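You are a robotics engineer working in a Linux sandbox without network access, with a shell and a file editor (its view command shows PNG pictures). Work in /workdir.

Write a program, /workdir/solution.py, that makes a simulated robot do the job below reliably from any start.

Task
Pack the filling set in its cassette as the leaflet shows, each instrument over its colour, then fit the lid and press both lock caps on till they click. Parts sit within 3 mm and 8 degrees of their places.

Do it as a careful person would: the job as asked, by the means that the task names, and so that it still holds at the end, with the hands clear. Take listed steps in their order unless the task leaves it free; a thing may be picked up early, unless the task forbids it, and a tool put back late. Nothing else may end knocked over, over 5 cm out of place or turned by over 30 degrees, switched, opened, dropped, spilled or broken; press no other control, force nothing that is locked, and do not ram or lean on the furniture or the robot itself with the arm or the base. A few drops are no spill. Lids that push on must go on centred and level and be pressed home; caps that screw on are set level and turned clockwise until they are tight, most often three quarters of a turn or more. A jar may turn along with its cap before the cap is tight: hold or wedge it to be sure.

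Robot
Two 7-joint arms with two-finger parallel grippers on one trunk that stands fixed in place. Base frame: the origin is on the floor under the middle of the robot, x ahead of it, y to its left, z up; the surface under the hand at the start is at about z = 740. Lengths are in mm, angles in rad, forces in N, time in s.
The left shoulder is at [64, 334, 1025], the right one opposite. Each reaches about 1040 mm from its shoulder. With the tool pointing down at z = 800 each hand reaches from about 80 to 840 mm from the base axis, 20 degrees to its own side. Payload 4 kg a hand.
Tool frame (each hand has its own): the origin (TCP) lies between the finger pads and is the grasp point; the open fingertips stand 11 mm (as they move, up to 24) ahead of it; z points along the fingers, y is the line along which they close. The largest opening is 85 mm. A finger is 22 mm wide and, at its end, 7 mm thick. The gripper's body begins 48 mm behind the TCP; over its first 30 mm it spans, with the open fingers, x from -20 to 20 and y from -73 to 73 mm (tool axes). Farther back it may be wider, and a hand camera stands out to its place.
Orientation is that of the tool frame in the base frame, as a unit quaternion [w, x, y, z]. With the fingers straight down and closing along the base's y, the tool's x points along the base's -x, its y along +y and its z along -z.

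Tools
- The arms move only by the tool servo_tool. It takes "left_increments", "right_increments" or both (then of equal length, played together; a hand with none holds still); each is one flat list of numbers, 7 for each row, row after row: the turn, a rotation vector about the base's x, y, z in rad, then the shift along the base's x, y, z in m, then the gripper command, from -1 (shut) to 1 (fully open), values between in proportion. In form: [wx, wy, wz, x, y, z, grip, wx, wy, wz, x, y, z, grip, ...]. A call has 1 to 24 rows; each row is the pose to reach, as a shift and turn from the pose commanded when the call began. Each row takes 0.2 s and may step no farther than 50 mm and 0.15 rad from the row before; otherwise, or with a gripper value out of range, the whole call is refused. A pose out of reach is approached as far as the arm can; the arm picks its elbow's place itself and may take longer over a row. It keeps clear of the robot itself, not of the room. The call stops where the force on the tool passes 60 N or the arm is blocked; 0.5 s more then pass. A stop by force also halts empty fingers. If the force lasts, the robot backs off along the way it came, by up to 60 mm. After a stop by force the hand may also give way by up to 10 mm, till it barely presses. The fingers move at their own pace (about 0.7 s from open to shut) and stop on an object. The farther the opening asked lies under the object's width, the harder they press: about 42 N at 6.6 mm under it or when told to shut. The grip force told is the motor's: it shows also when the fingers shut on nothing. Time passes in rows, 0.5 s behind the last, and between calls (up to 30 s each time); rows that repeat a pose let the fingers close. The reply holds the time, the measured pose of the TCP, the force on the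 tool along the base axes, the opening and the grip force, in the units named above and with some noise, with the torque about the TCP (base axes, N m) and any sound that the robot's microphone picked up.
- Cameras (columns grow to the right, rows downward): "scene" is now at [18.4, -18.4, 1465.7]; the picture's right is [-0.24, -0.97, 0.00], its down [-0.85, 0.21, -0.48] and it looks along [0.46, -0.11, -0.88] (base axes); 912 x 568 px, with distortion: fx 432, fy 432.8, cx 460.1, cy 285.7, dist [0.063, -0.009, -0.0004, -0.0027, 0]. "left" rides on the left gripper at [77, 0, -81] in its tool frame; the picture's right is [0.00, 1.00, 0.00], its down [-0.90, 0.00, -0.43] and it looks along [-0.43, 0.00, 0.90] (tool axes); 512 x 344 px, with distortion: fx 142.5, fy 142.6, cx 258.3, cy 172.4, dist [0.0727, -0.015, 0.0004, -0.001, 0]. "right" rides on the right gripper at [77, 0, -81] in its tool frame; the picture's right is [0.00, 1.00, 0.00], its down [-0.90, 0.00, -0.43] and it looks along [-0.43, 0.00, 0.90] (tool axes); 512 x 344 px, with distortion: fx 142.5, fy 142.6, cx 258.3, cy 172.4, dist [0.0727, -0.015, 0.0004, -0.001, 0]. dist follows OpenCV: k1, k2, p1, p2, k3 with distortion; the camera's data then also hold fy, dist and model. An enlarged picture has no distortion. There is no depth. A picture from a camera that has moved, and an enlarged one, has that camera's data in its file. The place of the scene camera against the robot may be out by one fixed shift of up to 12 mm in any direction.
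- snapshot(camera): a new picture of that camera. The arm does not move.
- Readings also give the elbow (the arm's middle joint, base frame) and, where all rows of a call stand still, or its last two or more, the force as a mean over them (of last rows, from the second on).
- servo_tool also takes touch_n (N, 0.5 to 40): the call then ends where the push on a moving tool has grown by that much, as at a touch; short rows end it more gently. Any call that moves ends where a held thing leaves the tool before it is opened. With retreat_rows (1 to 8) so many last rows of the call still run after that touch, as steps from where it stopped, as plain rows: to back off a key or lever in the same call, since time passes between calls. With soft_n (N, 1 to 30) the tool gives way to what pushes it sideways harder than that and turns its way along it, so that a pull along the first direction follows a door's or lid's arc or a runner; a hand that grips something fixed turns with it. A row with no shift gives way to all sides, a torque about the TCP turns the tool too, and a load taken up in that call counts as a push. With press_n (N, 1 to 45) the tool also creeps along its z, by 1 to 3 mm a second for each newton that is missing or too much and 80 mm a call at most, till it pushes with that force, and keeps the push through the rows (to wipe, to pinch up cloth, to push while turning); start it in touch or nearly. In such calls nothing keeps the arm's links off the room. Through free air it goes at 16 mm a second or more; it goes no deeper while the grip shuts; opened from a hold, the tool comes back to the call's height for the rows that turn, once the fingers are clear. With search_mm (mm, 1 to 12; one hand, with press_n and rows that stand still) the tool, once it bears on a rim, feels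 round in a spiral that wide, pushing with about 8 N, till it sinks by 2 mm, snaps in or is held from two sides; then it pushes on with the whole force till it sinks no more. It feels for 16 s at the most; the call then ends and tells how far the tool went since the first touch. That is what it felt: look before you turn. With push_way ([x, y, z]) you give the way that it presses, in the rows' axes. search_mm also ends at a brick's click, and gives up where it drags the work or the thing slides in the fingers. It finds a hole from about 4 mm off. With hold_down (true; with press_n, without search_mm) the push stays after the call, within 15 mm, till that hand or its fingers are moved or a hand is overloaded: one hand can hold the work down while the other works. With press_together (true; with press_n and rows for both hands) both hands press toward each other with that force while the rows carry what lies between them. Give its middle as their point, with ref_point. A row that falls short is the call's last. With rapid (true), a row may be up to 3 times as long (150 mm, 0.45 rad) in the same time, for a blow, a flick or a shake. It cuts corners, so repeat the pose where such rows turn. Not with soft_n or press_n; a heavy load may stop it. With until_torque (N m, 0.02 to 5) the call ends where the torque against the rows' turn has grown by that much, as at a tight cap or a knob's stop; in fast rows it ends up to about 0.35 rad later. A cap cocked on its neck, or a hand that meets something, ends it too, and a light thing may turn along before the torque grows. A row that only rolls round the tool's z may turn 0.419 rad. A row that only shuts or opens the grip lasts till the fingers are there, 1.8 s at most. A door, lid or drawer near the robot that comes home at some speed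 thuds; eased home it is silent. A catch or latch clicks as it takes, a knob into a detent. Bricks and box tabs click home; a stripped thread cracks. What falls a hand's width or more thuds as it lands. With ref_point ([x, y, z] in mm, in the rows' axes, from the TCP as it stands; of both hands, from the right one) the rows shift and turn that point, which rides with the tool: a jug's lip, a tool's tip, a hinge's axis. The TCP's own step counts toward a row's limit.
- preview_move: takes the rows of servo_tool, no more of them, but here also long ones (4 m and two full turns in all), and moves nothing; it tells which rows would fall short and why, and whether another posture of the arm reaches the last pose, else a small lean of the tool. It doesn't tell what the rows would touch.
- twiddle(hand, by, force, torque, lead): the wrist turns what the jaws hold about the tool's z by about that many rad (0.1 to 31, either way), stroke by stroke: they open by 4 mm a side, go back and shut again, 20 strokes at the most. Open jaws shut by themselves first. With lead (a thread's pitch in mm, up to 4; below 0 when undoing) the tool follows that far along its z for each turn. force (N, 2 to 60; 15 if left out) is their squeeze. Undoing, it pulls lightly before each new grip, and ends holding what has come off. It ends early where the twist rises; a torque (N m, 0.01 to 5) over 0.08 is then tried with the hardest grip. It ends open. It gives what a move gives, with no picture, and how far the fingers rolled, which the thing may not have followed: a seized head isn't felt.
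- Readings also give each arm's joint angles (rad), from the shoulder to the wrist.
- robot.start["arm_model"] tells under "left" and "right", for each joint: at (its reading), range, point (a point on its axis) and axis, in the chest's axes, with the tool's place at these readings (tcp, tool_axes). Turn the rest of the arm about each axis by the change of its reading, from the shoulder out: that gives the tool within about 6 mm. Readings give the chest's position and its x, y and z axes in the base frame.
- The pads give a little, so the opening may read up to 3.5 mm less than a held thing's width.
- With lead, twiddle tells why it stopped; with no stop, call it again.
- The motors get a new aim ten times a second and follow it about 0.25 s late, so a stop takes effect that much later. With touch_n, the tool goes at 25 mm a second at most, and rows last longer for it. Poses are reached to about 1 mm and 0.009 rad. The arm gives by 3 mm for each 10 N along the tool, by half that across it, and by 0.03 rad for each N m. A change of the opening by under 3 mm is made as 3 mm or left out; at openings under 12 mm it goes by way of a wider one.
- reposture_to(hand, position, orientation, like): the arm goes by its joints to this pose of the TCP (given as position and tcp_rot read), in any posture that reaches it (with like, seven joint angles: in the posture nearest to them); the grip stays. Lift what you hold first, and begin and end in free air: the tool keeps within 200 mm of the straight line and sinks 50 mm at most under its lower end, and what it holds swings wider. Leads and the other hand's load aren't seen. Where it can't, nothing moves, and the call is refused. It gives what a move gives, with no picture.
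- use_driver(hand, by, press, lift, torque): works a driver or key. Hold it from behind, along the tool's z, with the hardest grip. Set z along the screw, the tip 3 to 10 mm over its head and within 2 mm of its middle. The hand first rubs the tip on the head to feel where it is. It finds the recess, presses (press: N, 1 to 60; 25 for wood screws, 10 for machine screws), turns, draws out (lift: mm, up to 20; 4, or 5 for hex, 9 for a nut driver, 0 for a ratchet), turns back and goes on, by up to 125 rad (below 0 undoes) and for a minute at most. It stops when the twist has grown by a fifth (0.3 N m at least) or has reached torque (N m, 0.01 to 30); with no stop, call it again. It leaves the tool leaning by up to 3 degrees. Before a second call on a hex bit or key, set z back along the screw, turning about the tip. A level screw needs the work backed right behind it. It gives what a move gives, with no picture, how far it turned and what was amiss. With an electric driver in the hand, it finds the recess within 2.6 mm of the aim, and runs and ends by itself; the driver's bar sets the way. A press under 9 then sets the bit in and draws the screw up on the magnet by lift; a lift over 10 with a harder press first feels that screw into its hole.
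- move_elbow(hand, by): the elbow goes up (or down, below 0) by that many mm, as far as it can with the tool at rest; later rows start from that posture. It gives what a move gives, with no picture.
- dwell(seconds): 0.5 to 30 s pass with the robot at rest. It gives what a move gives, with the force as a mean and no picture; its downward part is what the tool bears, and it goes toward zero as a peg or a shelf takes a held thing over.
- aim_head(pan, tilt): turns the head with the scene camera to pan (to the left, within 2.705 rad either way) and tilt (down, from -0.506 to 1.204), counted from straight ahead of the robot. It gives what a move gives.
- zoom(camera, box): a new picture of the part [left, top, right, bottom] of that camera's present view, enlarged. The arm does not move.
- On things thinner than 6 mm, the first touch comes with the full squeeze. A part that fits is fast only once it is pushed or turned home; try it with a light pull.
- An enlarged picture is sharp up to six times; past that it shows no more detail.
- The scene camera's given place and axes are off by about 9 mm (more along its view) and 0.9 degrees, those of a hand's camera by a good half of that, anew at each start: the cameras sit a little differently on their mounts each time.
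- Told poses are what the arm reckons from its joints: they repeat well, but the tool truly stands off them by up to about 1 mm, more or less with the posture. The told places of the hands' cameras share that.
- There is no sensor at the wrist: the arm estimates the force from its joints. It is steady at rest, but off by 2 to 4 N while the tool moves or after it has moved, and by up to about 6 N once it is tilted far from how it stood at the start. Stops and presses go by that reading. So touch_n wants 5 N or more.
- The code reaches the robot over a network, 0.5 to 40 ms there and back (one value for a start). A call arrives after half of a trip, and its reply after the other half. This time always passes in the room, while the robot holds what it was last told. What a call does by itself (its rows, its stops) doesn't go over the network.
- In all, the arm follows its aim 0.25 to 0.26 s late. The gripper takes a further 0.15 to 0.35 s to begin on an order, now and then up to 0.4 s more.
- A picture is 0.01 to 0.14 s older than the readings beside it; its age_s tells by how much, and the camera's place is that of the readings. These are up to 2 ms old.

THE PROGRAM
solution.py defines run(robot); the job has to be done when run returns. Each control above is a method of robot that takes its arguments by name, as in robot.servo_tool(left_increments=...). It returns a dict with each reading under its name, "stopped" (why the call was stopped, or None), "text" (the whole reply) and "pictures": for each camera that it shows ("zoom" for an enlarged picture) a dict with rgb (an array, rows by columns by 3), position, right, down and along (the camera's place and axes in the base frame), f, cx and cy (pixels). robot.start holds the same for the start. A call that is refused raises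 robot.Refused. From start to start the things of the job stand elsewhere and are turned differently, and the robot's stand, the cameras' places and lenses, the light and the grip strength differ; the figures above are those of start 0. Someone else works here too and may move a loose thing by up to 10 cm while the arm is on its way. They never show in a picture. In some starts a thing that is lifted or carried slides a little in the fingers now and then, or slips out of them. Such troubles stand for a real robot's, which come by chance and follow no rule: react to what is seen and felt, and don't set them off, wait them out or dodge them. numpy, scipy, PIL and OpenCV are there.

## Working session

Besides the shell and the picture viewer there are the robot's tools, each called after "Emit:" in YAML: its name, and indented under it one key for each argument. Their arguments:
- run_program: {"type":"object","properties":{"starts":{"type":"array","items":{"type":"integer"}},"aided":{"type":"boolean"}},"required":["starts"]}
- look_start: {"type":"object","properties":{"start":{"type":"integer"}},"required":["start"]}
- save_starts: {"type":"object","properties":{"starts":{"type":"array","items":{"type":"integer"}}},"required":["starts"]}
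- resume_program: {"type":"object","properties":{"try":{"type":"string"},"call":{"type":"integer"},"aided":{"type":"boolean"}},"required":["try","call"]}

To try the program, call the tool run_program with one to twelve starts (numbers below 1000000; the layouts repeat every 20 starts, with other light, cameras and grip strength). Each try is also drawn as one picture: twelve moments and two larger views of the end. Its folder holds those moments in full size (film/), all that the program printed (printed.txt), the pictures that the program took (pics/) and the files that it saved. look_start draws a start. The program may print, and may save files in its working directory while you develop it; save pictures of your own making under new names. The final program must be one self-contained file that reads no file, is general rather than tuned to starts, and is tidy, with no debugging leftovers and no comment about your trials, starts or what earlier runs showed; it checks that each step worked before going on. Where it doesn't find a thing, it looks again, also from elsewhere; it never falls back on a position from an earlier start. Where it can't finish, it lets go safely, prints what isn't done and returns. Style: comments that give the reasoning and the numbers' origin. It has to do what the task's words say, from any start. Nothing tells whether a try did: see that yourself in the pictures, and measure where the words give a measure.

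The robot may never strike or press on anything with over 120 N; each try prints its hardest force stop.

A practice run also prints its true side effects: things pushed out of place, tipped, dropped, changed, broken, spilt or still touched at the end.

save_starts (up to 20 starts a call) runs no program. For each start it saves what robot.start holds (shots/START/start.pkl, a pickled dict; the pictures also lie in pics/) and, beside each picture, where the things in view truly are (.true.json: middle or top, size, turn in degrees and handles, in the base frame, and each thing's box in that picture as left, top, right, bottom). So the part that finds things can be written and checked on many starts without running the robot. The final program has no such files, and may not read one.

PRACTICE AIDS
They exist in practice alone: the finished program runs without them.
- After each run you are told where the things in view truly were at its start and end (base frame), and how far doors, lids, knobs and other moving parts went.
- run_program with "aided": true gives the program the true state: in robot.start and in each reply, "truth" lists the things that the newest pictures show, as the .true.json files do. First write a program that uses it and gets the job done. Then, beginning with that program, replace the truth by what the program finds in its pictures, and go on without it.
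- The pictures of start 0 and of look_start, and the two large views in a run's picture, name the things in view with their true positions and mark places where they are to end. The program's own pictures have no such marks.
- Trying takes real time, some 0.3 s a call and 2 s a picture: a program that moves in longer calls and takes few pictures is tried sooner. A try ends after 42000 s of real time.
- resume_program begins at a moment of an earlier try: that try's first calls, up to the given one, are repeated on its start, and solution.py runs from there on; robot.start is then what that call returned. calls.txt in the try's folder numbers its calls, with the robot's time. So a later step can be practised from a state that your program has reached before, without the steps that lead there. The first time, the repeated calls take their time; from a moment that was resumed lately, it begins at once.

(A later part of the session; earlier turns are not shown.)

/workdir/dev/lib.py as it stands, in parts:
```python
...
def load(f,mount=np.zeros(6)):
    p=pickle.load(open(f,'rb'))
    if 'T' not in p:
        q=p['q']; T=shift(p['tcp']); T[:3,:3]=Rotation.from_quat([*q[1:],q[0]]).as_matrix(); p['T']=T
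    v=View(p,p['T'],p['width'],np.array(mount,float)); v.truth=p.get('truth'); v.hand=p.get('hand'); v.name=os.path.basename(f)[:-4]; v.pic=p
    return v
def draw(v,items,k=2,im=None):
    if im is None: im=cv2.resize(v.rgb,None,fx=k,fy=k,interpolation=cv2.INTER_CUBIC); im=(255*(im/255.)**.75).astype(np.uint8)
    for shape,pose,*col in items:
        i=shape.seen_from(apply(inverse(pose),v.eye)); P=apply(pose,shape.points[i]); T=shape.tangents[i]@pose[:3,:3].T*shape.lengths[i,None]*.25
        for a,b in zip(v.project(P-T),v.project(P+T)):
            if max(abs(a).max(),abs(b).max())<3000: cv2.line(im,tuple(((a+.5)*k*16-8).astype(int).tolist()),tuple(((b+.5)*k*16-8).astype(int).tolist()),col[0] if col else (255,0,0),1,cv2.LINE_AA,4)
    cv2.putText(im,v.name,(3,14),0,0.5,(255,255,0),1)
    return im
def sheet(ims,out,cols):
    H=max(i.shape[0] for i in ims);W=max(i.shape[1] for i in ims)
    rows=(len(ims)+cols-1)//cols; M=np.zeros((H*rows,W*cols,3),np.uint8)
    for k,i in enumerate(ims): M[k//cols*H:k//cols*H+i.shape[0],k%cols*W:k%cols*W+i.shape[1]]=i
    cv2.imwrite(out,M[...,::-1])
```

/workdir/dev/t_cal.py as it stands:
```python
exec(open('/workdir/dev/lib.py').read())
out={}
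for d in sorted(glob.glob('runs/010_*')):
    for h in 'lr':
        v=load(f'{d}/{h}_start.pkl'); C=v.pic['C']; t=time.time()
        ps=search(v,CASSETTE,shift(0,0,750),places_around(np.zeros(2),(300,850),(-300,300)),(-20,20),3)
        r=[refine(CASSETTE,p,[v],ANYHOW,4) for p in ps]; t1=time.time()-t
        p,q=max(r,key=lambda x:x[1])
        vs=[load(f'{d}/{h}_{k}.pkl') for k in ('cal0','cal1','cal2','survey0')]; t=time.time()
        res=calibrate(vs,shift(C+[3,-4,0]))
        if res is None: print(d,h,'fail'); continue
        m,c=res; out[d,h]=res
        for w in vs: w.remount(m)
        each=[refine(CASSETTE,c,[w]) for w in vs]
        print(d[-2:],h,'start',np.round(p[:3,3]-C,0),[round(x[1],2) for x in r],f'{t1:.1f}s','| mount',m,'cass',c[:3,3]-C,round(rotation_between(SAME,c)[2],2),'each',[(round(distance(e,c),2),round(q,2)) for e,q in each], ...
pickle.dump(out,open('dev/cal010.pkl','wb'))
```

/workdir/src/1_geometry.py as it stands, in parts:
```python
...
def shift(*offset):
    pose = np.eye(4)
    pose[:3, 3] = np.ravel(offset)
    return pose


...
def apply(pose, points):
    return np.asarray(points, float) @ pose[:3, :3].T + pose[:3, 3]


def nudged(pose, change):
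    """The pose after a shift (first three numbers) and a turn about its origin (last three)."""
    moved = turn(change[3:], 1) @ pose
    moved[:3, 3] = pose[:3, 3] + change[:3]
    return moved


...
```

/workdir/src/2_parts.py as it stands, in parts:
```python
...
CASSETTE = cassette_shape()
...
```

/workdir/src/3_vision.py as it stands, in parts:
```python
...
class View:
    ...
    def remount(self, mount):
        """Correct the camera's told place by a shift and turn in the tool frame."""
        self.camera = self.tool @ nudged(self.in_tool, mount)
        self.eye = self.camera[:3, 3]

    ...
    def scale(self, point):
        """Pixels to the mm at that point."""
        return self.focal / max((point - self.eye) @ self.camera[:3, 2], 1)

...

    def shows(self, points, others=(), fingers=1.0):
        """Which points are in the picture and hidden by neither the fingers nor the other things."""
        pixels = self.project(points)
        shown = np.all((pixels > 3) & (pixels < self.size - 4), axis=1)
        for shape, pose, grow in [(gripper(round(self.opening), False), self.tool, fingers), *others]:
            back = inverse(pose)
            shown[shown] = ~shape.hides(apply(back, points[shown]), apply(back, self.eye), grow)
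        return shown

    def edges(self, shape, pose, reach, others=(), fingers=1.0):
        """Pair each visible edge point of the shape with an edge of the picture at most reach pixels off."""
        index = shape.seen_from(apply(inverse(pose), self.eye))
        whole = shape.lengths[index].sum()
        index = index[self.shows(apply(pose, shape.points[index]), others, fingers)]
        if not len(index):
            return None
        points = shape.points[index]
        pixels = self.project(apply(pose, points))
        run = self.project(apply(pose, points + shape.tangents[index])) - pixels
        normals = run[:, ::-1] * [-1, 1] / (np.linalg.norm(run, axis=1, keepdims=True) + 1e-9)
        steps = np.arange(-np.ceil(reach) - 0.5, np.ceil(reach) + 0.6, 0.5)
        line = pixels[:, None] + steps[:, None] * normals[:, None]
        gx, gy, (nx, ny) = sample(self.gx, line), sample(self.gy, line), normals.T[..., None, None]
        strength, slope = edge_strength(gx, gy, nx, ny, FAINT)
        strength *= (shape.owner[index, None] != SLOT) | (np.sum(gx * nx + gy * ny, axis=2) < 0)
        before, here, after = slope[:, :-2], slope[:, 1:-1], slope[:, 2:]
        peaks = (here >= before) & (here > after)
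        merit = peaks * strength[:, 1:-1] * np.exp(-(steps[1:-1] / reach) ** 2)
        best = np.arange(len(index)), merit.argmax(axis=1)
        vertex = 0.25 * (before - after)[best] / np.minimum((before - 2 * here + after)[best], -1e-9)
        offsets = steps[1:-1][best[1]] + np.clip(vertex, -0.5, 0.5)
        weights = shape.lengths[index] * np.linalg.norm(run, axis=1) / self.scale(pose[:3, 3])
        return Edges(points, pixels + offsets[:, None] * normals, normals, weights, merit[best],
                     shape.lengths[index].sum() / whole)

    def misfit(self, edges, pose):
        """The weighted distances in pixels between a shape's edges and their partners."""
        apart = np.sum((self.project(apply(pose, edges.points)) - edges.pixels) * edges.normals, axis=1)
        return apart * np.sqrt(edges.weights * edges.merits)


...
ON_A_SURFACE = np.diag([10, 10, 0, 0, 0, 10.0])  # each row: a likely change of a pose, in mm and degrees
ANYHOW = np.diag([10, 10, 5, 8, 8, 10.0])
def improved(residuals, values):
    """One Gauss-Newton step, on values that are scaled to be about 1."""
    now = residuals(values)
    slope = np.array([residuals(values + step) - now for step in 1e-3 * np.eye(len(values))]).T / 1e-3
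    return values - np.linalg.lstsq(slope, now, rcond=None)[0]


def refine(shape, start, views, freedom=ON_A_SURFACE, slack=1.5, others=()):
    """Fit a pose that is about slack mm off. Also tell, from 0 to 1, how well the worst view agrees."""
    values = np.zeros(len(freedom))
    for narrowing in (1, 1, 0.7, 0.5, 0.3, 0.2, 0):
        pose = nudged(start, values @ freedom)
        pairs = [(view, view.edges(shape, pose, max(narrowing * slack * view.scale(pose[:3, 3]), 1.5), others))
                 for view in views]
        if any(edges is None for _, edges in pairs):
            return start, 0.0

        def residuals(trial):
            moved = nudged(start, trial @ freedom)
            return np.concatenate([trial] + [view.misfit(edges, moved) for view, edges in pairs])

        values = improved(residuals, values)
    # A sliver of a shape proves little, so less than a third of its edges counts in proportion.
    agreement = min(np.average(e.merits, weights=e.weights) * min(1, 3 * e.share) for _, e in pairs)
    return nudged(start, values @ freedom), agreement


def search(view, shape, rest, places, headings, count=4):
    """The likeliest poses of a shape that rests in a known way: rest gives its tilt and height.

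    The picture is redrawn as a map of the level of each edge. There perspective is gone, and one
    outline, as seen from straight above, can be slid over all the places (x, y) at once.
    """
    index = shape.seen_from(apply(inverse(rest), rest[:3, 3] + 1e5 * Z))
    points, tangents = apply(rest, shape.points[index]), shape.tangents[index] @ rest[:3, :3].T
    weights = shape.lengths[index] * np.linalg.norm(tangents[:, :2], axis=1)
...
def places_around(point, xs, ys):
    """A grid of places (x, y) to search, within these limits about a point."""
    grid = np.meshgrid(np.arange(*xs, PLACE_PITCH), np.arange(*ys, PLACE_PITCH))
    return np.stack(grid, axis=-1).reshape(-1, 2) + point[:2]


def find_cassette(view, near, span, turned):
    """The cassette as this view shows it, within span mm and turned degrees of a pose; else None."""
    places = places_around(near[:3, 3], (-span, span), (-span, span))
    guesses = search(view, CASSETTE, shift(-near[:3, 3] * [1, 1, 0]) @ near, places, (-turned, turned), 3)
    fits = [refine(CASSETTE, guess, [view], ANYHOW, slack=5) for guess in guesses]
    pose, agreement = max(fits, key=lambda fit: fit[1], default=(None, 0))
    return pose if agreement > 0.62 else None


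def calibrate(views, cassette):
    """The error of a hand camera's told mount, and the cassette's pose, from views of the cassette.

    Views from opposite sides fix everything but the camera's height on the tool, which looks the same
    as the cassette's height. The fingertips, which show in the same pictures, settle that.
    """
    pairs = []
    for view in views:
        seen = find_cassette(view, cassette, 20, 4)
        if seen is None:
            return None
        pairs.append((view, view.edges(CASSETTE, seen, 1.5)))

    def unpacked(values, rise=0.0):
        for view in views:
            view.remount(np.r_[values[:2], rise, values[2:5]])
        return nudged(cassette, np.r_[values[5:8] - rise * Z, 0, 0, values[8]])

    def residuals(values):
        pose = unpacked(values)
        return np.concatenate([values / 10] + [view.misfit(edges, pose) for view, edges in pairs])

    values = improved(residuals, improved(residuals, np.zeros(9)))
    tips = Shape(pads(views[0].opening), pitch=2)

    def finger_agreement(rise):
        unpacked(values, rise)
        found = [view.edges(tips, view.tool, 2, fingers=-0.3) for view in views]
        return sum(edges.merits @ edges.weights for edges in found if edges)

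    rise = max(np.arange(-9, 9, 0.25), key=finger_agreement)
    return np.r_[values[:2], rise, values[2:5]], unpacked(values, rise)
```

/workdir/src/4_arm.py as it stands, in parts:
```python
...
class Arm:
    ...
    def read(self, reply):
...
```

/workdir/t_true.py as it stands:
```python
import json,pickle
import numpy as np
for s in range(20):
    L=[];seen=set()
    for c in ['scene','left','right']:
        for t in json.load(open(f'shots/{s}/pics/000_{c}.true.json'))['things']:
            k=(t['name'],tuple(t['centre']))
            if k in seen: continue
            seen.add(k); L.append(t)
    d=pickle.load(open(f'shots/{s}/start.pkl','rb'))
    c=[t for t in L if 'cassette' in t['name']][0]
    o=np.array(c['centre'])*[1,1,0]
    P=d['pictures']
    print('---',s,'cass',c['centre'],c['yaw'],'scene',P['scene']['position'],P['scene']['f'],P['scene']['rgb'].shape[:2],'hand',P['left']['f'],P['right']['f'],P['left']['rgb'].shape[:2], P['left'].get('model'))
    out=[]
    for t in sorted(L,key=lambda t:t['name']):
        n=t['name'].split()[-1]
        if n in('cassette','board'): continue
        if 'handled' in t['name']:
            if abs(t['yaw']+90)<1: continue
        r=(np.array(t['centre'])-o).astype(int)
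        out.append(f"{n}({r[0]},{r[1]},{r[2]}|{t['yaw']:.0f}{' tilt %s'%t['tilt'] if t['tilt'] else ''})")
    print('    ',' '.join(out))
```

```bash
cd /workdir && python - <<'E'
s=open('src/3_vision.py').read()
old=s[s.index('    guesses = search(view, CASSETTE'):s.index('    fits = [refine(CASSETTE')]
new='''    guesses = []
    for rise in (-8, 0, 8):  # a camera that isn't calibrated yet may misjudge heights by this much
        guesses += search(view, CASSETTE, shift(-near[0, 3], -near[1, 3], rise) @ near, places, (-turned, turned), 2)
'''
s=s.replace(old,new).replace('ANYHOW, slack=5) for guess','ANYHOW, slack=4) for guess')
open('src/3_vision.py','w').write(s)
E
time python dev/t_cal.py
```

```text
21 l start [-1. -4.  8.] [np.float64(0.75), np.float64(0.47), np.float64(0.54)] 0.8s | mount [-3.19  3.02 -4.5   0.2   0.12 -0.28] cass [ 1.01 -0.03 14.91] 0.18 each [(np.float64(0.18), np.float64(0.79)), (np.float64(0.01), np.float64(0.83)), (np.float64(0.04), np.float64(0.8)), (np.float64(0.64), np.float64(0.8))] 1.6s
21 r start [ 3.  5. -9.] [np.float64(0.68), np.float64(0.36), np.float64(0.62)] 0.8s | mount [ 2.7  -5.33 -7.    0.19 -0.05  0.15] cass [ 0.92 -0.94 -2.76] -0.01 each [(np.float64(0.11), np.float64(0.73)), (np.float64(0.16), np.float64(0.76)), (np.float64(0.04), np.float64(0.75)), (np.float64(0.08), np.float64(0.77))] 1.5s
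28 l start [-6.  5.  3.] [np.float64(0.76), np.float64(0.76), np.float64(0.5)] 0.8s | mount [-5.28 -1.87  7.25  0.51  0.01 -0.28] cass [-0.66 -0.53 -1.05] 0.21 each [(np.float64(0.08), np.float64(0.82)), (np.float64(0.09), np.float64(0.86)), (np.float64(0.14), np.float64(0.83)), (np.float64(0.28), np.float64(0.83))] 1.5s
28 r start [-0.  1. -8.] [np.float64(0.76), np.float64(0.57), np.float64(0.48)] 0.8s | mount [ 3.33  0.9  -6.25  0.04 -0.12  0.44] cass [-1.75  0.1   0.16] -0.14 each [(np.float64(0.23), np.float64(0.82)), (np.float64(0.2), np.float64(0.85)), (np.float64(0.13), np.float64(0.84)), (np.float64(0.37), np.float64(0.85))] 1.5s
30 l start [ 7. -7.  2.] [np.float64(0.74), np.float64(0.41), np.float64(0.5)] 0.8s | mount [ 4.77  4.05  4.   -0.19  0.13  0.35] cass [-0.43 -1.16 -0.85] 0.07 each [(np.float64(0.12), np.float64(0.79)), (np.float64(0.15), np.float64(0.78)), (np.float64(0.15), np.float64(0.78)), (np.float64(0.37), np.float64(0.81))] 1.5s
30 r start [ 8.  2. -6.] [np.float64(0.73), np.float64(0.57), np.float64(0.5)] 0.8s | mount [ 7.02 -1.66 -5.5  -0.09  0.57  0.58] cass [-0.89 -0.57  1.2 ] -0.24 each [(np.float64(0.24), np.float64(0.77)), (np.float64(0.15), np.float64(0.79)), (np.float64(0.08), np.float64(0.76)), (np.float64(0.19), np.float64(0.79))] 1.5s
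32 l start [-0. -3. -5.] [np.float64(0.8), np.float64(0.5), np.float64(0.52)] 0.8s | mount [-0.96  5.11 -1.75  0.6   0.22 -0.14] cass [-0.1  -0.78 -0.95] 0.08 each [(np.float64(0.18), np.float64(0.84)), (np.float64(0.05), np.float64(0.87)), (np.float64(0.04), np.float64(0.83)), (np.float64(0.36), np.float64(0.8))] 1.6s
32 r start [-7.  2.  0.] [np.float64(0.78), np.float64(0.59), np.float64(0.74)] 0.8s | mount [-2.55 -1.34 -4.    0.03 -0.52  0.09] cass [-0.9  -0.43  8.45] -0.09 each [(np.float64(0.04), np.float64(0.82)), (np.float64(0.07), np.float64(0.87)), (np.float64(0.04), np.float64(0.85)), (np.float64(0.15), np.float64(0.84))] 1.5s
runs/010_start34 l fail
34 r start [-8. -3.  0.] [np.float64(0.74), np.float64(0.68), np.float64(0.4)] 0.8s | mount [-5.61  1.31  1.5  -0.03 -0.35  0.18] cass [ 0.02 -1.57 -1.14] -0.24 each [(np.float64(0.08), np.float64(0.83)), (np.float64(0.18), np.float64(0.85)), (np.float64(0.04), np.float64(0.8)), (np.float64(0.19), np.float64(0.79))] 1.5s
35 l start [ 6.  2. -5.] [np.float64(0.74), np.float64(0.58), np.float64(0.5)] 0.8s | mount [ 5.62  0.07 -2.25  0.42 -0.11  0.19] cass [ 0.44 -0.14 -0.38] 0.0 each [(np.float64(0.12), np.float64(0.81)), (np.float64(0.02), np.float64(0.82)), (np.float64(0.02), np.float64(0.78)), (np.float64(0.49), np.float64(0.79))] 1.5s
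35 r start [-4. -2.  3.] [np.float64(0.75), np.float64(0.47), np.float64(0.47)] 0.8s | mount [-5.57  1.38  7.25 -0.22  0.15  0.32] cass [ 1.4  -0.65 -1.03] -0.28 each [(np.float64(0.18), np.float64(0.81)), (np.float64(0.04), np.float64(0.81)), (np.float64(0.06), np.float64(0.81)), (np.float64(0.32), np.float64(0.79))] 2.2s
37 l start [-1. -4. -7.] [np.float64(0.71), np.float64(0.46), np.float64(0.48)] 1.4s | mount [-0.06  1.58 -6.25 -0.29 -0.24 -0.29] cass [ 0.26 -0.04 -1.02] 0.18 each [(np.float64(0.14), np.float64(0.75)), (np.float64(0.09), np.float64(0.8)), (np.float64(0.03), np.float64(0.76)), (np.float64(0.29), np.float64(0.76))] 2.7s
37 r start [-1.  4. 11.] [np.float64(0.73), np.float64(0.71), np.float64(0.48)] 1.4s | mount [-2.38 -2.66 -5.25  0.25  0.04  0.  ] cass [ 0.24 -0.32 16.26] -0.15 each [(np.float64(0.14), np.float64(0.82)), (np.float64(0.05), np.float64(0.84)), (np.float64(0.06), np.float64(0.82)), (np.float64(0.48), np.float64(0.8))] 2.5s
39 l start [ 6.  5. -6.] [np.float64(0.7), np.float64(0.66), np.float64(0.46)] 1.4s | mount [ 1.89 -1.94 -7.75  0.42  0.46  0.28] cass [-0.12 -0.12 -1.21] -0.06 each [(np.float64(0.15), np.float64(0.75)), (np.float64(0.1), np.float64(0.81)), (np.float64(0.02), np.float64(0.75)), (np.float64(0.31), np.float64(0.77))] 2.5s
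39 r start [ 3. -3.  4.] [np.float64(0.79), np.float64(0.58), np.float64(0.55)] 1.4s | mount [-0.4   1.53  3.5   0.08  0.34 -0.26] cass [-0.93  0.31 -1.96] -0.1 each [(np.float64(0.23), np.float64(0.84)), (np.float64(0.13), np.float64(0.84)), (np.float64(0.05), np.float64(0.83)), (np.float64(0.3), np.float64(0.85))] 2.6s
real	0m44.095s
user	0m53.148s
sys	0m0.438s
```

```bash
cd /workdir && cat > dev/t2.py <<'E'
exec(open('/workdir/dev/lib.py').read())
ims=[]
for d,h in [('34','l')]:
    for k in ['cal0','cal1','cal2','survey0']:
        v=load(f'runs/010_start{d}/{h}_{k}.pkl'); C=v.pic['C']
        ps=sum([search(v,CASSETTE,shift(0,0,750+z),places_around(C,(-20,20),(-20,20)),(-4,4),2) for z in(-8,0,8)],[])
        r=[refine(CASSETTE,p,[v],ANYHOW,4) for p in ps]
        print(d,h,k,[(np.round(p[:3,3]-C,1).tolist(),np.round(q[:3,3]-C,1).tolist(),round(float(a),2)) for p,(q,a) in zip(ps,r)])
        ims.append(draw(v,[(CASSETTE,max(r,key=lambda x:x[1])[0])],1.5))
sheet(ims,'pics/a.png',2)
E
python dev/t2.py
```

```text
34 l cal0 [([0.7, -5.1, -8.0], [0.5, -4.9, -11.9], 0.25), ([-8.9, -5.1, -8.0], [-9.0, -5.9, -6.5], 0.24), ([-3.1, 6.6, 0.0], [-3.6, 6.8, -0.1], 0.36), ([-3.1, -7.0, 0.0], [-3.1, -5.4, -0.7], 0.34), ([0.7, -5.1, 8.0], [1.9, -5.6, 14.7], 0.84), ([0.7, 6.6, 8.0], [1.9, 6.5, 13.6], 0.48)]
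34 l cal1 [([-7.0, -5.1, -8.0], [-6.1, -5.1, -5.0], 0.36), ([-7.0, 6.6, -8.0], [-6.0, 7.1, -4.6], 0.34), ([-1.2, 8.5, 0.0], [-1.3, 8.3, -0.6], 0.34), ([-1.2, -5.1, 0.0], [-1.7, -5.7, -0.6], 0.35), ([2.7, 2.7, 8.0], [5.8, 1.0, 14.1], 0.85), ([4.6, -3.1, 8.0], [4.0, -2.4, 8.2], 0.49)]
34 l cal2 [([-1.2, 6.6, -8.0], [-1.2, 5.9, -11.1], 0.25), ([-1.2, -7.0, -8.0], [-0.7, -7.8, -7.3], 0.35), ([-5.1, -5.1, 0.0], [-6.8, -6.7, -0.6], 0.38), ([-5.1, 6.6, 0.0], [-6.4, 6.0, -0.7], 0.37), ([-1.2, 6.6, 8.0], [-0.9, 5.8, 13.1], 0.7), ([-1.2, -7.0, 8.0], [-0.9, -6.4, 14.2], 0.53)]
34 l survey0 [([2.7, -3.1, -8.0], [1.3, -3.4, -7.4], 0.43), ([0.7, -8.9, -8.0], [0.7, -6.0, -8.4], 0.3), ([4.6, -3.1, 0.0], [4.7, -3.8, 1.6], 0.55), ([4.6, -10.9, 0.0], [3.5, -9.4, 6.5], 0.48), ([2.7, -5.1, 8.0], [1.1, -5.6, 13.3], 0.82), ([4.6, 0.7, 8.0], [3.5, -0.2, 5.2], 0.45)]
```

View /workdir/pics/a.png

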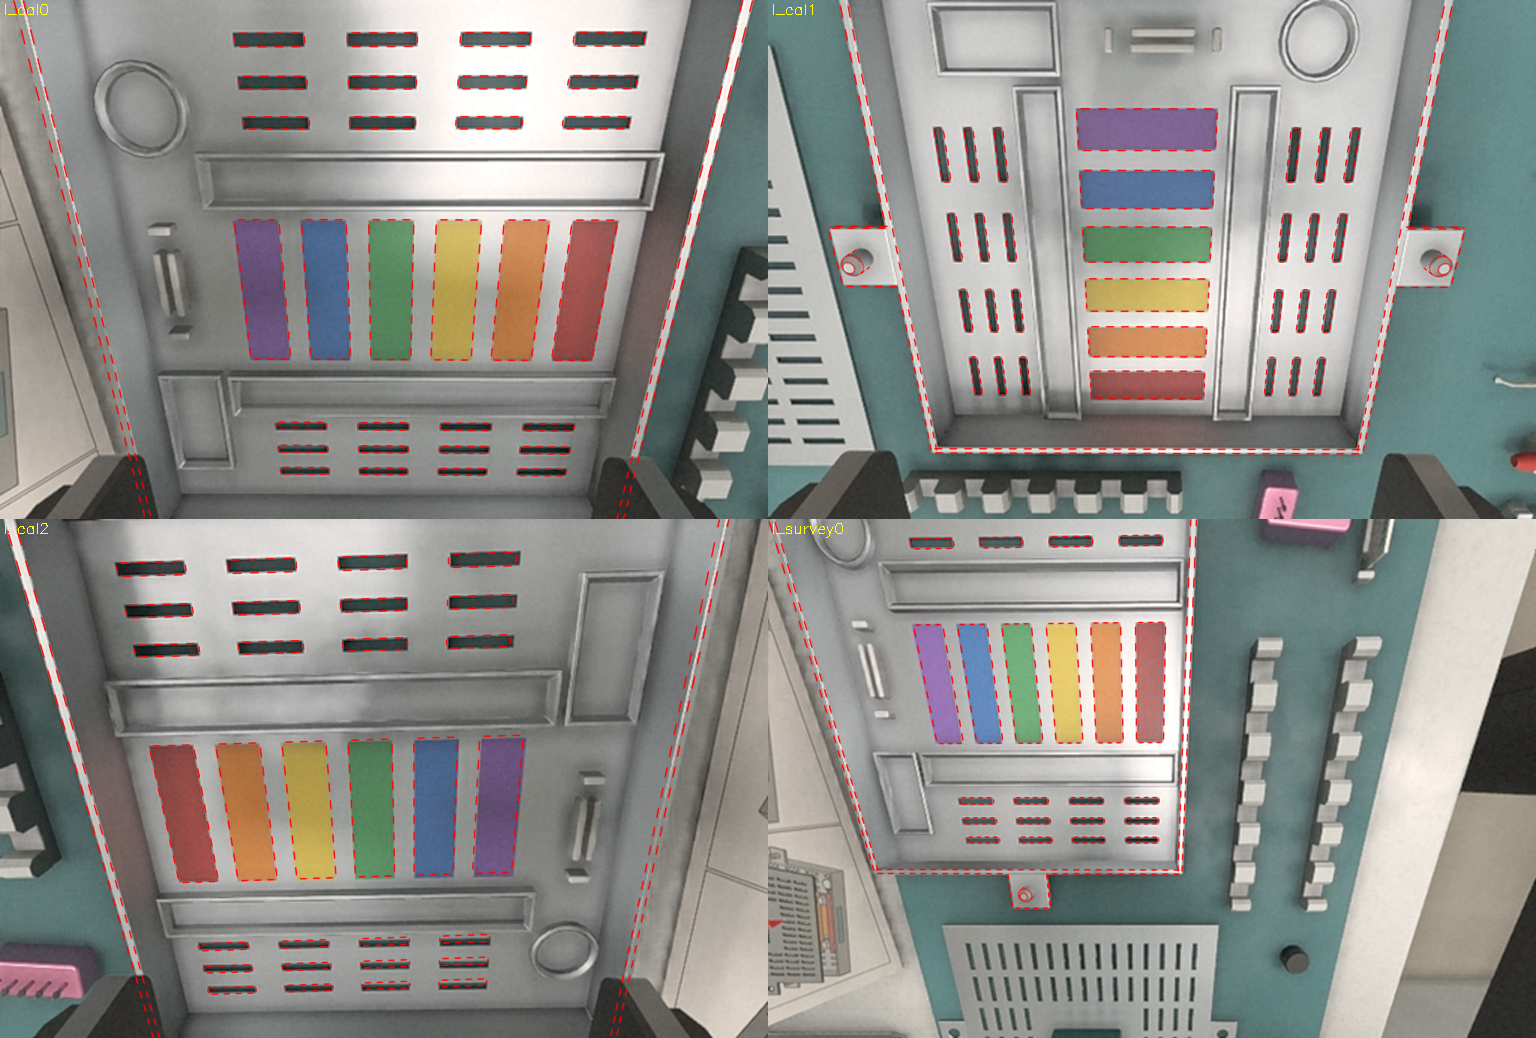

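```bash
cd /workdir && python - <<'E'
s=open('src/3_vision.py').read()
old=s[s.index('def refine('):s.index('def search(')]
new='''def refine(shape, start, views, freedom=ON_A_SURFACE, slack=1.5, others=()):
    """Fit a pose that is about slack mm off. Also tell, from 0 to 1, how well the worst view agrees."""
    values, pose = np.zeros(len(freedom)), start
    for _ in range(25):
        reaches = [max(slack * view.scale(pose[:3, 3]), 1.5) for view in views]
        pairs = [(view, view.edges(shape, pose, reach, others)) for view, reach in zip(views, reaches)]
        if any(edges is None for _, edges in pairs):
            return start, 0.0

        def residuals(trial):
            moved = nudged(start, trial @ freedom)
            return np.concatenate([trial] + [view.misfit(edges, moved) for view, edges in pairs])

        values, last = improved(residuals, values), pose
        pose = nudged(start, values @ freedom)
        if np.abs(apply(pose - last, shape.corners)).max() < slack / 8 + 0.02:
            if max(reaches) == 1.5:
                break
            slack /= 2
    # A sliver of a shape proves little, so less than a third of its edges counts in proportion.
    return pose, min(np.average(e.merits, weights=e.weights) * min(1, 3 * e.share) for _, e in pairs)


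'''
s=s.replace(old,new).replace('for rise in (-8, 0, 8):','for rise in (-16, -8, 0, 8, 16):')
old=s[s.index('def calibrate('):]
new='''def calibrate(views, cassette):
    """The error of a hand camera's told mount, and the cassette's pose, from views of the cassette.

    Views from several sides fix everything but the camera's height on the tool, which looks the same as
    the cassette's height. So that has to be right in the pose given.
    """
    pairs = [(view, find_cassette(view, cassette, 25, 4)) for view in views]
    pairs = [(view, view.edges(CASSETTE, seen, 1.5)) for view, seen in pairs if seen is not None]
    if len(pairs) < 3:
        return None

    def unpacked(values):
        for view in views:
            view.remount(values[:6])
        return nudged(cassette, values[6:] @ ON_A_SURFACE[[0, 1, 5]])

    def residuals(values):
        pose = unpacked(values)
        return np.concatenate([values / 10] + [view.misfit(edges, pose) for view, edges in pairs])

    values = np.zeros(9)
    for _ in range(4):
        values = improved(residuals, improved(residuals, values))
        pose = unpacked(values)
        pairs = [(view, view.edges(CASSETTE, pose, 2)) for view, _ in pairs]
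    return values[:6], pose
'''
s=s.replace(old,new)
s=s.replace("def shows(self, points, others=(), fingers=1.0):","def shows(self, points, others=()):").replace("self.tool, fingers), *others]","self.tool, 1.0), *others]")
s=s.replace("def edges(self, shape, pose, reach, others=(), fingers=1.0):","def edges(self, shape, pose, reach, others=()):").replace("shape.points[index]), others, fingers)]","shape.points[index]), others)]")
open('src/3_vision.py','w').write(s)
E
sed -i "s/\[round(x\[1\],2) for x in r\]/[round(float(x[1]),2) for x in r]/; s/(round(distance(e,c),2),round(q,2))/(round(float(distance(e,c)),2),round(float(q),2))/" dev/t_cal.py; time python dev/t_cal.py
```

```text
21 l start [-1. -4.  8.] [0.75, 0.49, 0.55] 1.5s | mount [-2.83  2.7  10.81  0.1   0.02 -0.23] cass [ 1.14 -0.06  0.  ] 0.12 each [(0.18, 0.81), (0.11, 0.81), (0.04, 0.8), (0.28, 0.81)] 6.1s
21 r start [ 3.  5. -9.] [0.68, 0.43, 0.68] 1.6s | mount [ 2.78 -5.69 -9.48  0.09 -0.06  0.19] cass [ 1.05 -0.97  0.  ] -0.07 each [(0.05, 0.74), (0.07, 0.76), (0.06, 0.74), (0.02, 0.77)] 6.0s
28 l start [-6.  5.  3.] [0.76, 0.77, 0.5] 1.3s | mount [-5.3  -2.18  6.27  0.42  0.01 -0.26] cass [-0.64 -0.56  0.  ] 0.16 each [(0.05, 0.83), (0.07, 0.85), (0.13, 0.83), (0.14, 0.83)] 5.8s
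28 r start [ 0.  1. -8.] [0.76, 0.76, 0.53] 1.5s | mount [ 3.27  0.26 -5.93 -0.14 -0.1   0.52] cass [-1.64  0.06  0.  ] -0.23 each [(0.09, 0.83), (0.21, 0.85), (0.08, 0.84), (0.48, 0.84)] 6.2s
30 l start [ 7. -7.  2.] [0.74, 0.54, 0.5] 1.5s | mount [ 4.87  4.03  3.28 -0.18  0.1   0.35] cass [-0.39 -1.13  0.  ] 0.07 each [(0.08, 0.8), (0.15, 0.78), (0.07, 0.77), (0.33, 0.81)] 6.1s
30 r start [ 8.  2. -6.] [0.73, 0.57, 0.51] 1.5s | mount [ 6.99 -1.93 -4.11 -0.17  0.58  0.65] cass [-0.76 -0.59  0.  ] -0.3 each [(0.09, 0.78), (0.17, 0.78), (0.08, 0.77), (0.19, 0.79)] 5.9s
32 l start [-0. -3. -6.] [0.79, 0.5, 0.52] 1.4s | mount [-0.8   5.16 -2.49  0.6   0.18 -0.13] cass [-0.03 -0.77  0.  ] 0.09 each [(0.16, 0.84), (0.05, 0.86), (0.05, 0.83), (0.24, 0.8)] 5.8s
32 r start [-7.  2.  0.] [0.77, 0.59, 0.78] 1.5s | mount [-2.5  -1.6   4.54 -0.04 -0.53  0.1 ] cass [-0.83 -0.44  0.  ] -0.1 each [(0.06, 0.82), (0.05, 0.86), (0.03, 0.85), (0.16, 0.84)] 6.0s
34 l start [-5. -1. 13.] [0.76, 0.54, 0.49] 1.4s | mount [-6.32  2.51 14.43  0.37  0.21 -0.08] cass [ 0.57 -0.02  0.  ] 0.12 each [(0.1, 0.82), (0.05, 0.83), (0.05, 0.83), (0.18, 0.82)] 5.8s
34 r start [-8. -4.  0.] [0.74, 0.74, 0.74] 1.4s | mount [-5.3   1.27  0.59 -0.02 -0.44  0.13] cass [ 0.08 -1.58  0.  ] -0.21 each [(0.04, 0.83), (0.11, 0.85), (0.04, 0.81), (0.06, 0.81)] 6.0s
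35 l start [ 6.  2. -5.] [0.74, 0.74, 0.5] 1.5s | mount [ 5.74  0.27 -2.44  0.46 -0.14  0.19] cass [ 0.51 -0.15  0.  ] 0.01 each [(0.12, 0.82), (0.04, 0.82), (0.02, 0.78), (0.36, 0.79)] 6.2s
35 r start [-4. -2.  3.] [0.75, 0.48, 0.55] 1.4s | mount [-5.55  1.46  6.17 -0.21  0.15  0.34] cass [ 1.39 -0.65  0.  ] -0.29 each [(0.16, 0.81), (0.06, 0.82), (0.04, 0.8), (0.32, 0.79)] 6.1s
37 l start [-1. -4. -8.] [0.71, 0.71, 0.47] 1.5s | mount [ 0.    1.85 -7.07 -0.23 -0.26 -0.27] cass [ 0.34 -0.02  0.  ] 0.18 each [(0.13, 0.76), (0.05, 0.8), (0.04, 0.76), (0.16, 0.76)] 6.5s
37 r start [-1.  4. 11.] [0.73, 0.73, 0.51] 1.3s | mount [-1.83 -2.52 11.37  0.3  -0.1  -0.05] cass [ 0.32 -0.34  0.  ] -0.1 each [(0.14, 0.81), (0.06, 0.82), (0.05, 0.81), (0.22, 0.82)] 6.6s
39 l start [ 6.  5. -6.] [0.7, 0.7, 0.47] 1.4s | mount [ 1.89 -2.24 -8.63  0.37  0.47  0.14] cass [ 0.06 -0.04  0.  ] 0.09 each [(0.08, 0.77), (0.04, 0.81), (0.05, 0.77), (0.2, 0.77)] 6.0s
39 r start [ 3. -3.  4.] [0.79, 0.61, 0.55] 1.4s | mount [-0.48  1.11  1.68 -0.04  0.36 -0.2 ] cass [-0.81  0.29  0.  ] -0.17 each [(0.13, 0.84), (0.1, 0.84), (0.03, 0.84), (0.33, 0.85)] 5.9s
real	2m1.365s
user	2m10.086s
sys	0m0.856s
```

```bash
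cd /workdir && cat > dev/t2.py <<'E'
exec(open('/workdir/dev/lib.py').read())
ims=[]
for d in ['28','37']:
  for h,k in [('r','survey1'),('r','survey0'),('l','survey0'),('l','survey1')]:
        v=load(f'runs/010_start{d}/{h}_{k}.pkl'); ims.append(draw(v,[],1.5))
sheet(ims,'pics/a.png',2)
E
python dev/t2.py; python t_true.py | cut -c1-260 | grep -v '^---'
```

```text
     card(-183,-65,762|-90) cap(-186,270,757|-90) cap(-185,234,757|113) rack(-136,55,759|0) rack(-186,55,759|0) lid(-25,238,760|0) holder(-133,-65,762|-90) pot(-217,-168,762|-164)
     card(-183,-65,762|-90) leaflet(228,-4,873|-91) cap(-187,299,757|-105) cap(-193,209,757|37) rack(-136,55,759|0) rack(-186,55,759|0) lid(-4,299,760|-92) holder(-154,160,762|171) pot(-231,39,756|150 tilt 31)
     card(-183,-65,762|-90) leaflet(221,-24,873|-90) cap(-186,270,757|-90) cap(-186,200,757|-90) rack(-136,55,759|0) rack(-186,55,759|0) lid(-25,238,760|0) holder(-133,-65,762|-90) pot(-197,-152,762|-27)
     card(-183,-65,762|-90) cap(-186,270,757|-90) cap(-184,229,757|26) rack(-136,55,759|0) rack(-176,96,759|-8) lid(-25,238,760|0) holder(-122,-84,762|95) pot(-216,-187,762|30)
     card(-183,-65,762|-90) cap(-184,235,757|-42) cap(-189,160,757|-170) rack(-136,55,759|0) rack(-186,55,759|0) lid(-25,238,760|0) holder(-133,-65,762|-90) pot(-203,-188,762|43)
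     card(-183,-65,762|-90) cap(-197,240,757|-105) cap(-186,200,757|-90) rack(-136,55,759|0) rack(-195,44,759|10) lid(-25,238,760|0) holder(-133,-65,762|-90) pot(-14,-152,762|-27)
     card(-183,-65,762|-90) cap(-171,208,757|4) cap(-184,157,757|-148) rack(-136,55,759|0) rack(-186,55,759|0) lid(-25,238,760|0) holder(-133,-65,762|-90) pot(-206,-185,762|2)
     card(-183,-65,762|-90) cap(-186,270,757|-90) cap(-193,228,757|14) rack(-136,55,759|0) rack(-186,55,759|0) lid(-25,238,760|0) holder(-133,-65,762|-90) pot(-204,-118,762|-23)
     card(-183,-65,762|-90) cap(-183,256,757|101) cap(-173,207,757|-63) rack(-136,55,759|0) rack(-186,55,759|0) lid(-25,238,760|0) holder(-149,-72,762|-135) pot(-231,-68,756|-33 tilt 33)
     card(-183,-65,762|-90) leaflet(229,-46,873|-90) cap(-170,267,757|13) cap(-186,200,757|-90) rack(-136,55,759|0) rack(-186,55,759|0) lid(-25,238,760|0) holder(-141,-102,762|-75) pot(-214,-100,762|161)
     card(-183,-65,762|-90) cap(-186,270,757|-90) cap(-186,200,757|-90) rack(-136,55,759|0) rack(-186,55,759|0) lid(-25,238,760|0) holder(-133,-65,762|-90) pot(-248,-125,751|-91 tilt 91)
     card(-183,-65,762|-90) leaflet(218,-8,873|-89) cap(-186,270,757|-90) cap(-186,200,757|-90) rack(-136,55,759|0) rack(-186,55,759|0) lid(-25,238,760|0) holder(-133,-65,762|-90) pot(-104,-163,762|0)
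     card(-183,-65,762|-90) leaflet(223,2,873|-91) cap(-186,270,757|-90) cap(-175,179,757|-95) rack(-136,55,759|0) rack(-186,55,759|0) lid(-25,238,760|0) holder(-133,-65,762|-90) pot(-209,-160,762|45)
     card(-183,-65,762|-90) cap(-190,154,757|93) cap(-177,233,757|-50) rack(-136,55,759|0) rack(-186,55,759|0) lid(-25,238,760|0) holder(-133,-65,762|-90) pot(65,-159,762|156)
     card(-183,-65,762|-90) cap(-169,253,757|89) cap(-182,168,757|47) rack(-136,55,759|0) rack(-186,55,759|0) lid(-25,238,760|0) holder(-149,-68,762|-5) pot(-257,-150,751|82 tilt 91)
     card(-183,-65,762|-90) leaflet(226,7,873|-92) cap(-172,300,757|93) cap(-179,223,757|23) rack(-136,55,759|0) rack(-182,84,759|173) lid(-25,238,760|0) holder(-133,-65,762|-90) pot(-231,-144,756|119 tilt 32)
     card(-183,-65,762|-90) leaflet(226,-51,873|-89) cap(-195,247,757|93) cap(-186,200,757|-90) rack(-136,55,759|0) rack(-186,55,759|0) lid(-25,238,760|0) holder(-133,-65,762|-90) pot(-191,-173,762|-77)
     card(-183,-65,762|-90) cap(-173,283,757|-26) cap(-172,184,757|36) rack(-136,55,759|0) rack(-186,55,759|0) lid(-25,238,760|0) holder(-130,-104,762|11) pot(-249,45,751|87 tilt 90)
     card(-183,-65,762|-90) cap(-186,270,757|-90) cap(-181,153,757|-75) rack(-136,55,759|0) rack(-186,55,759|0) lid(-25,238,760|0) holder(-133,-65,762|-90) pot(-196,-150,762|-110)
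     card(-183,-65,762|-90) cap(-184,292,757|-130) cap(-195,219,757|-136) rack(-136,55,759|0) rack(-186,55,759|0) lid(-28,261,760|179) holder(-133,-65,762|-90) pot(-21,-154,762|66)
```

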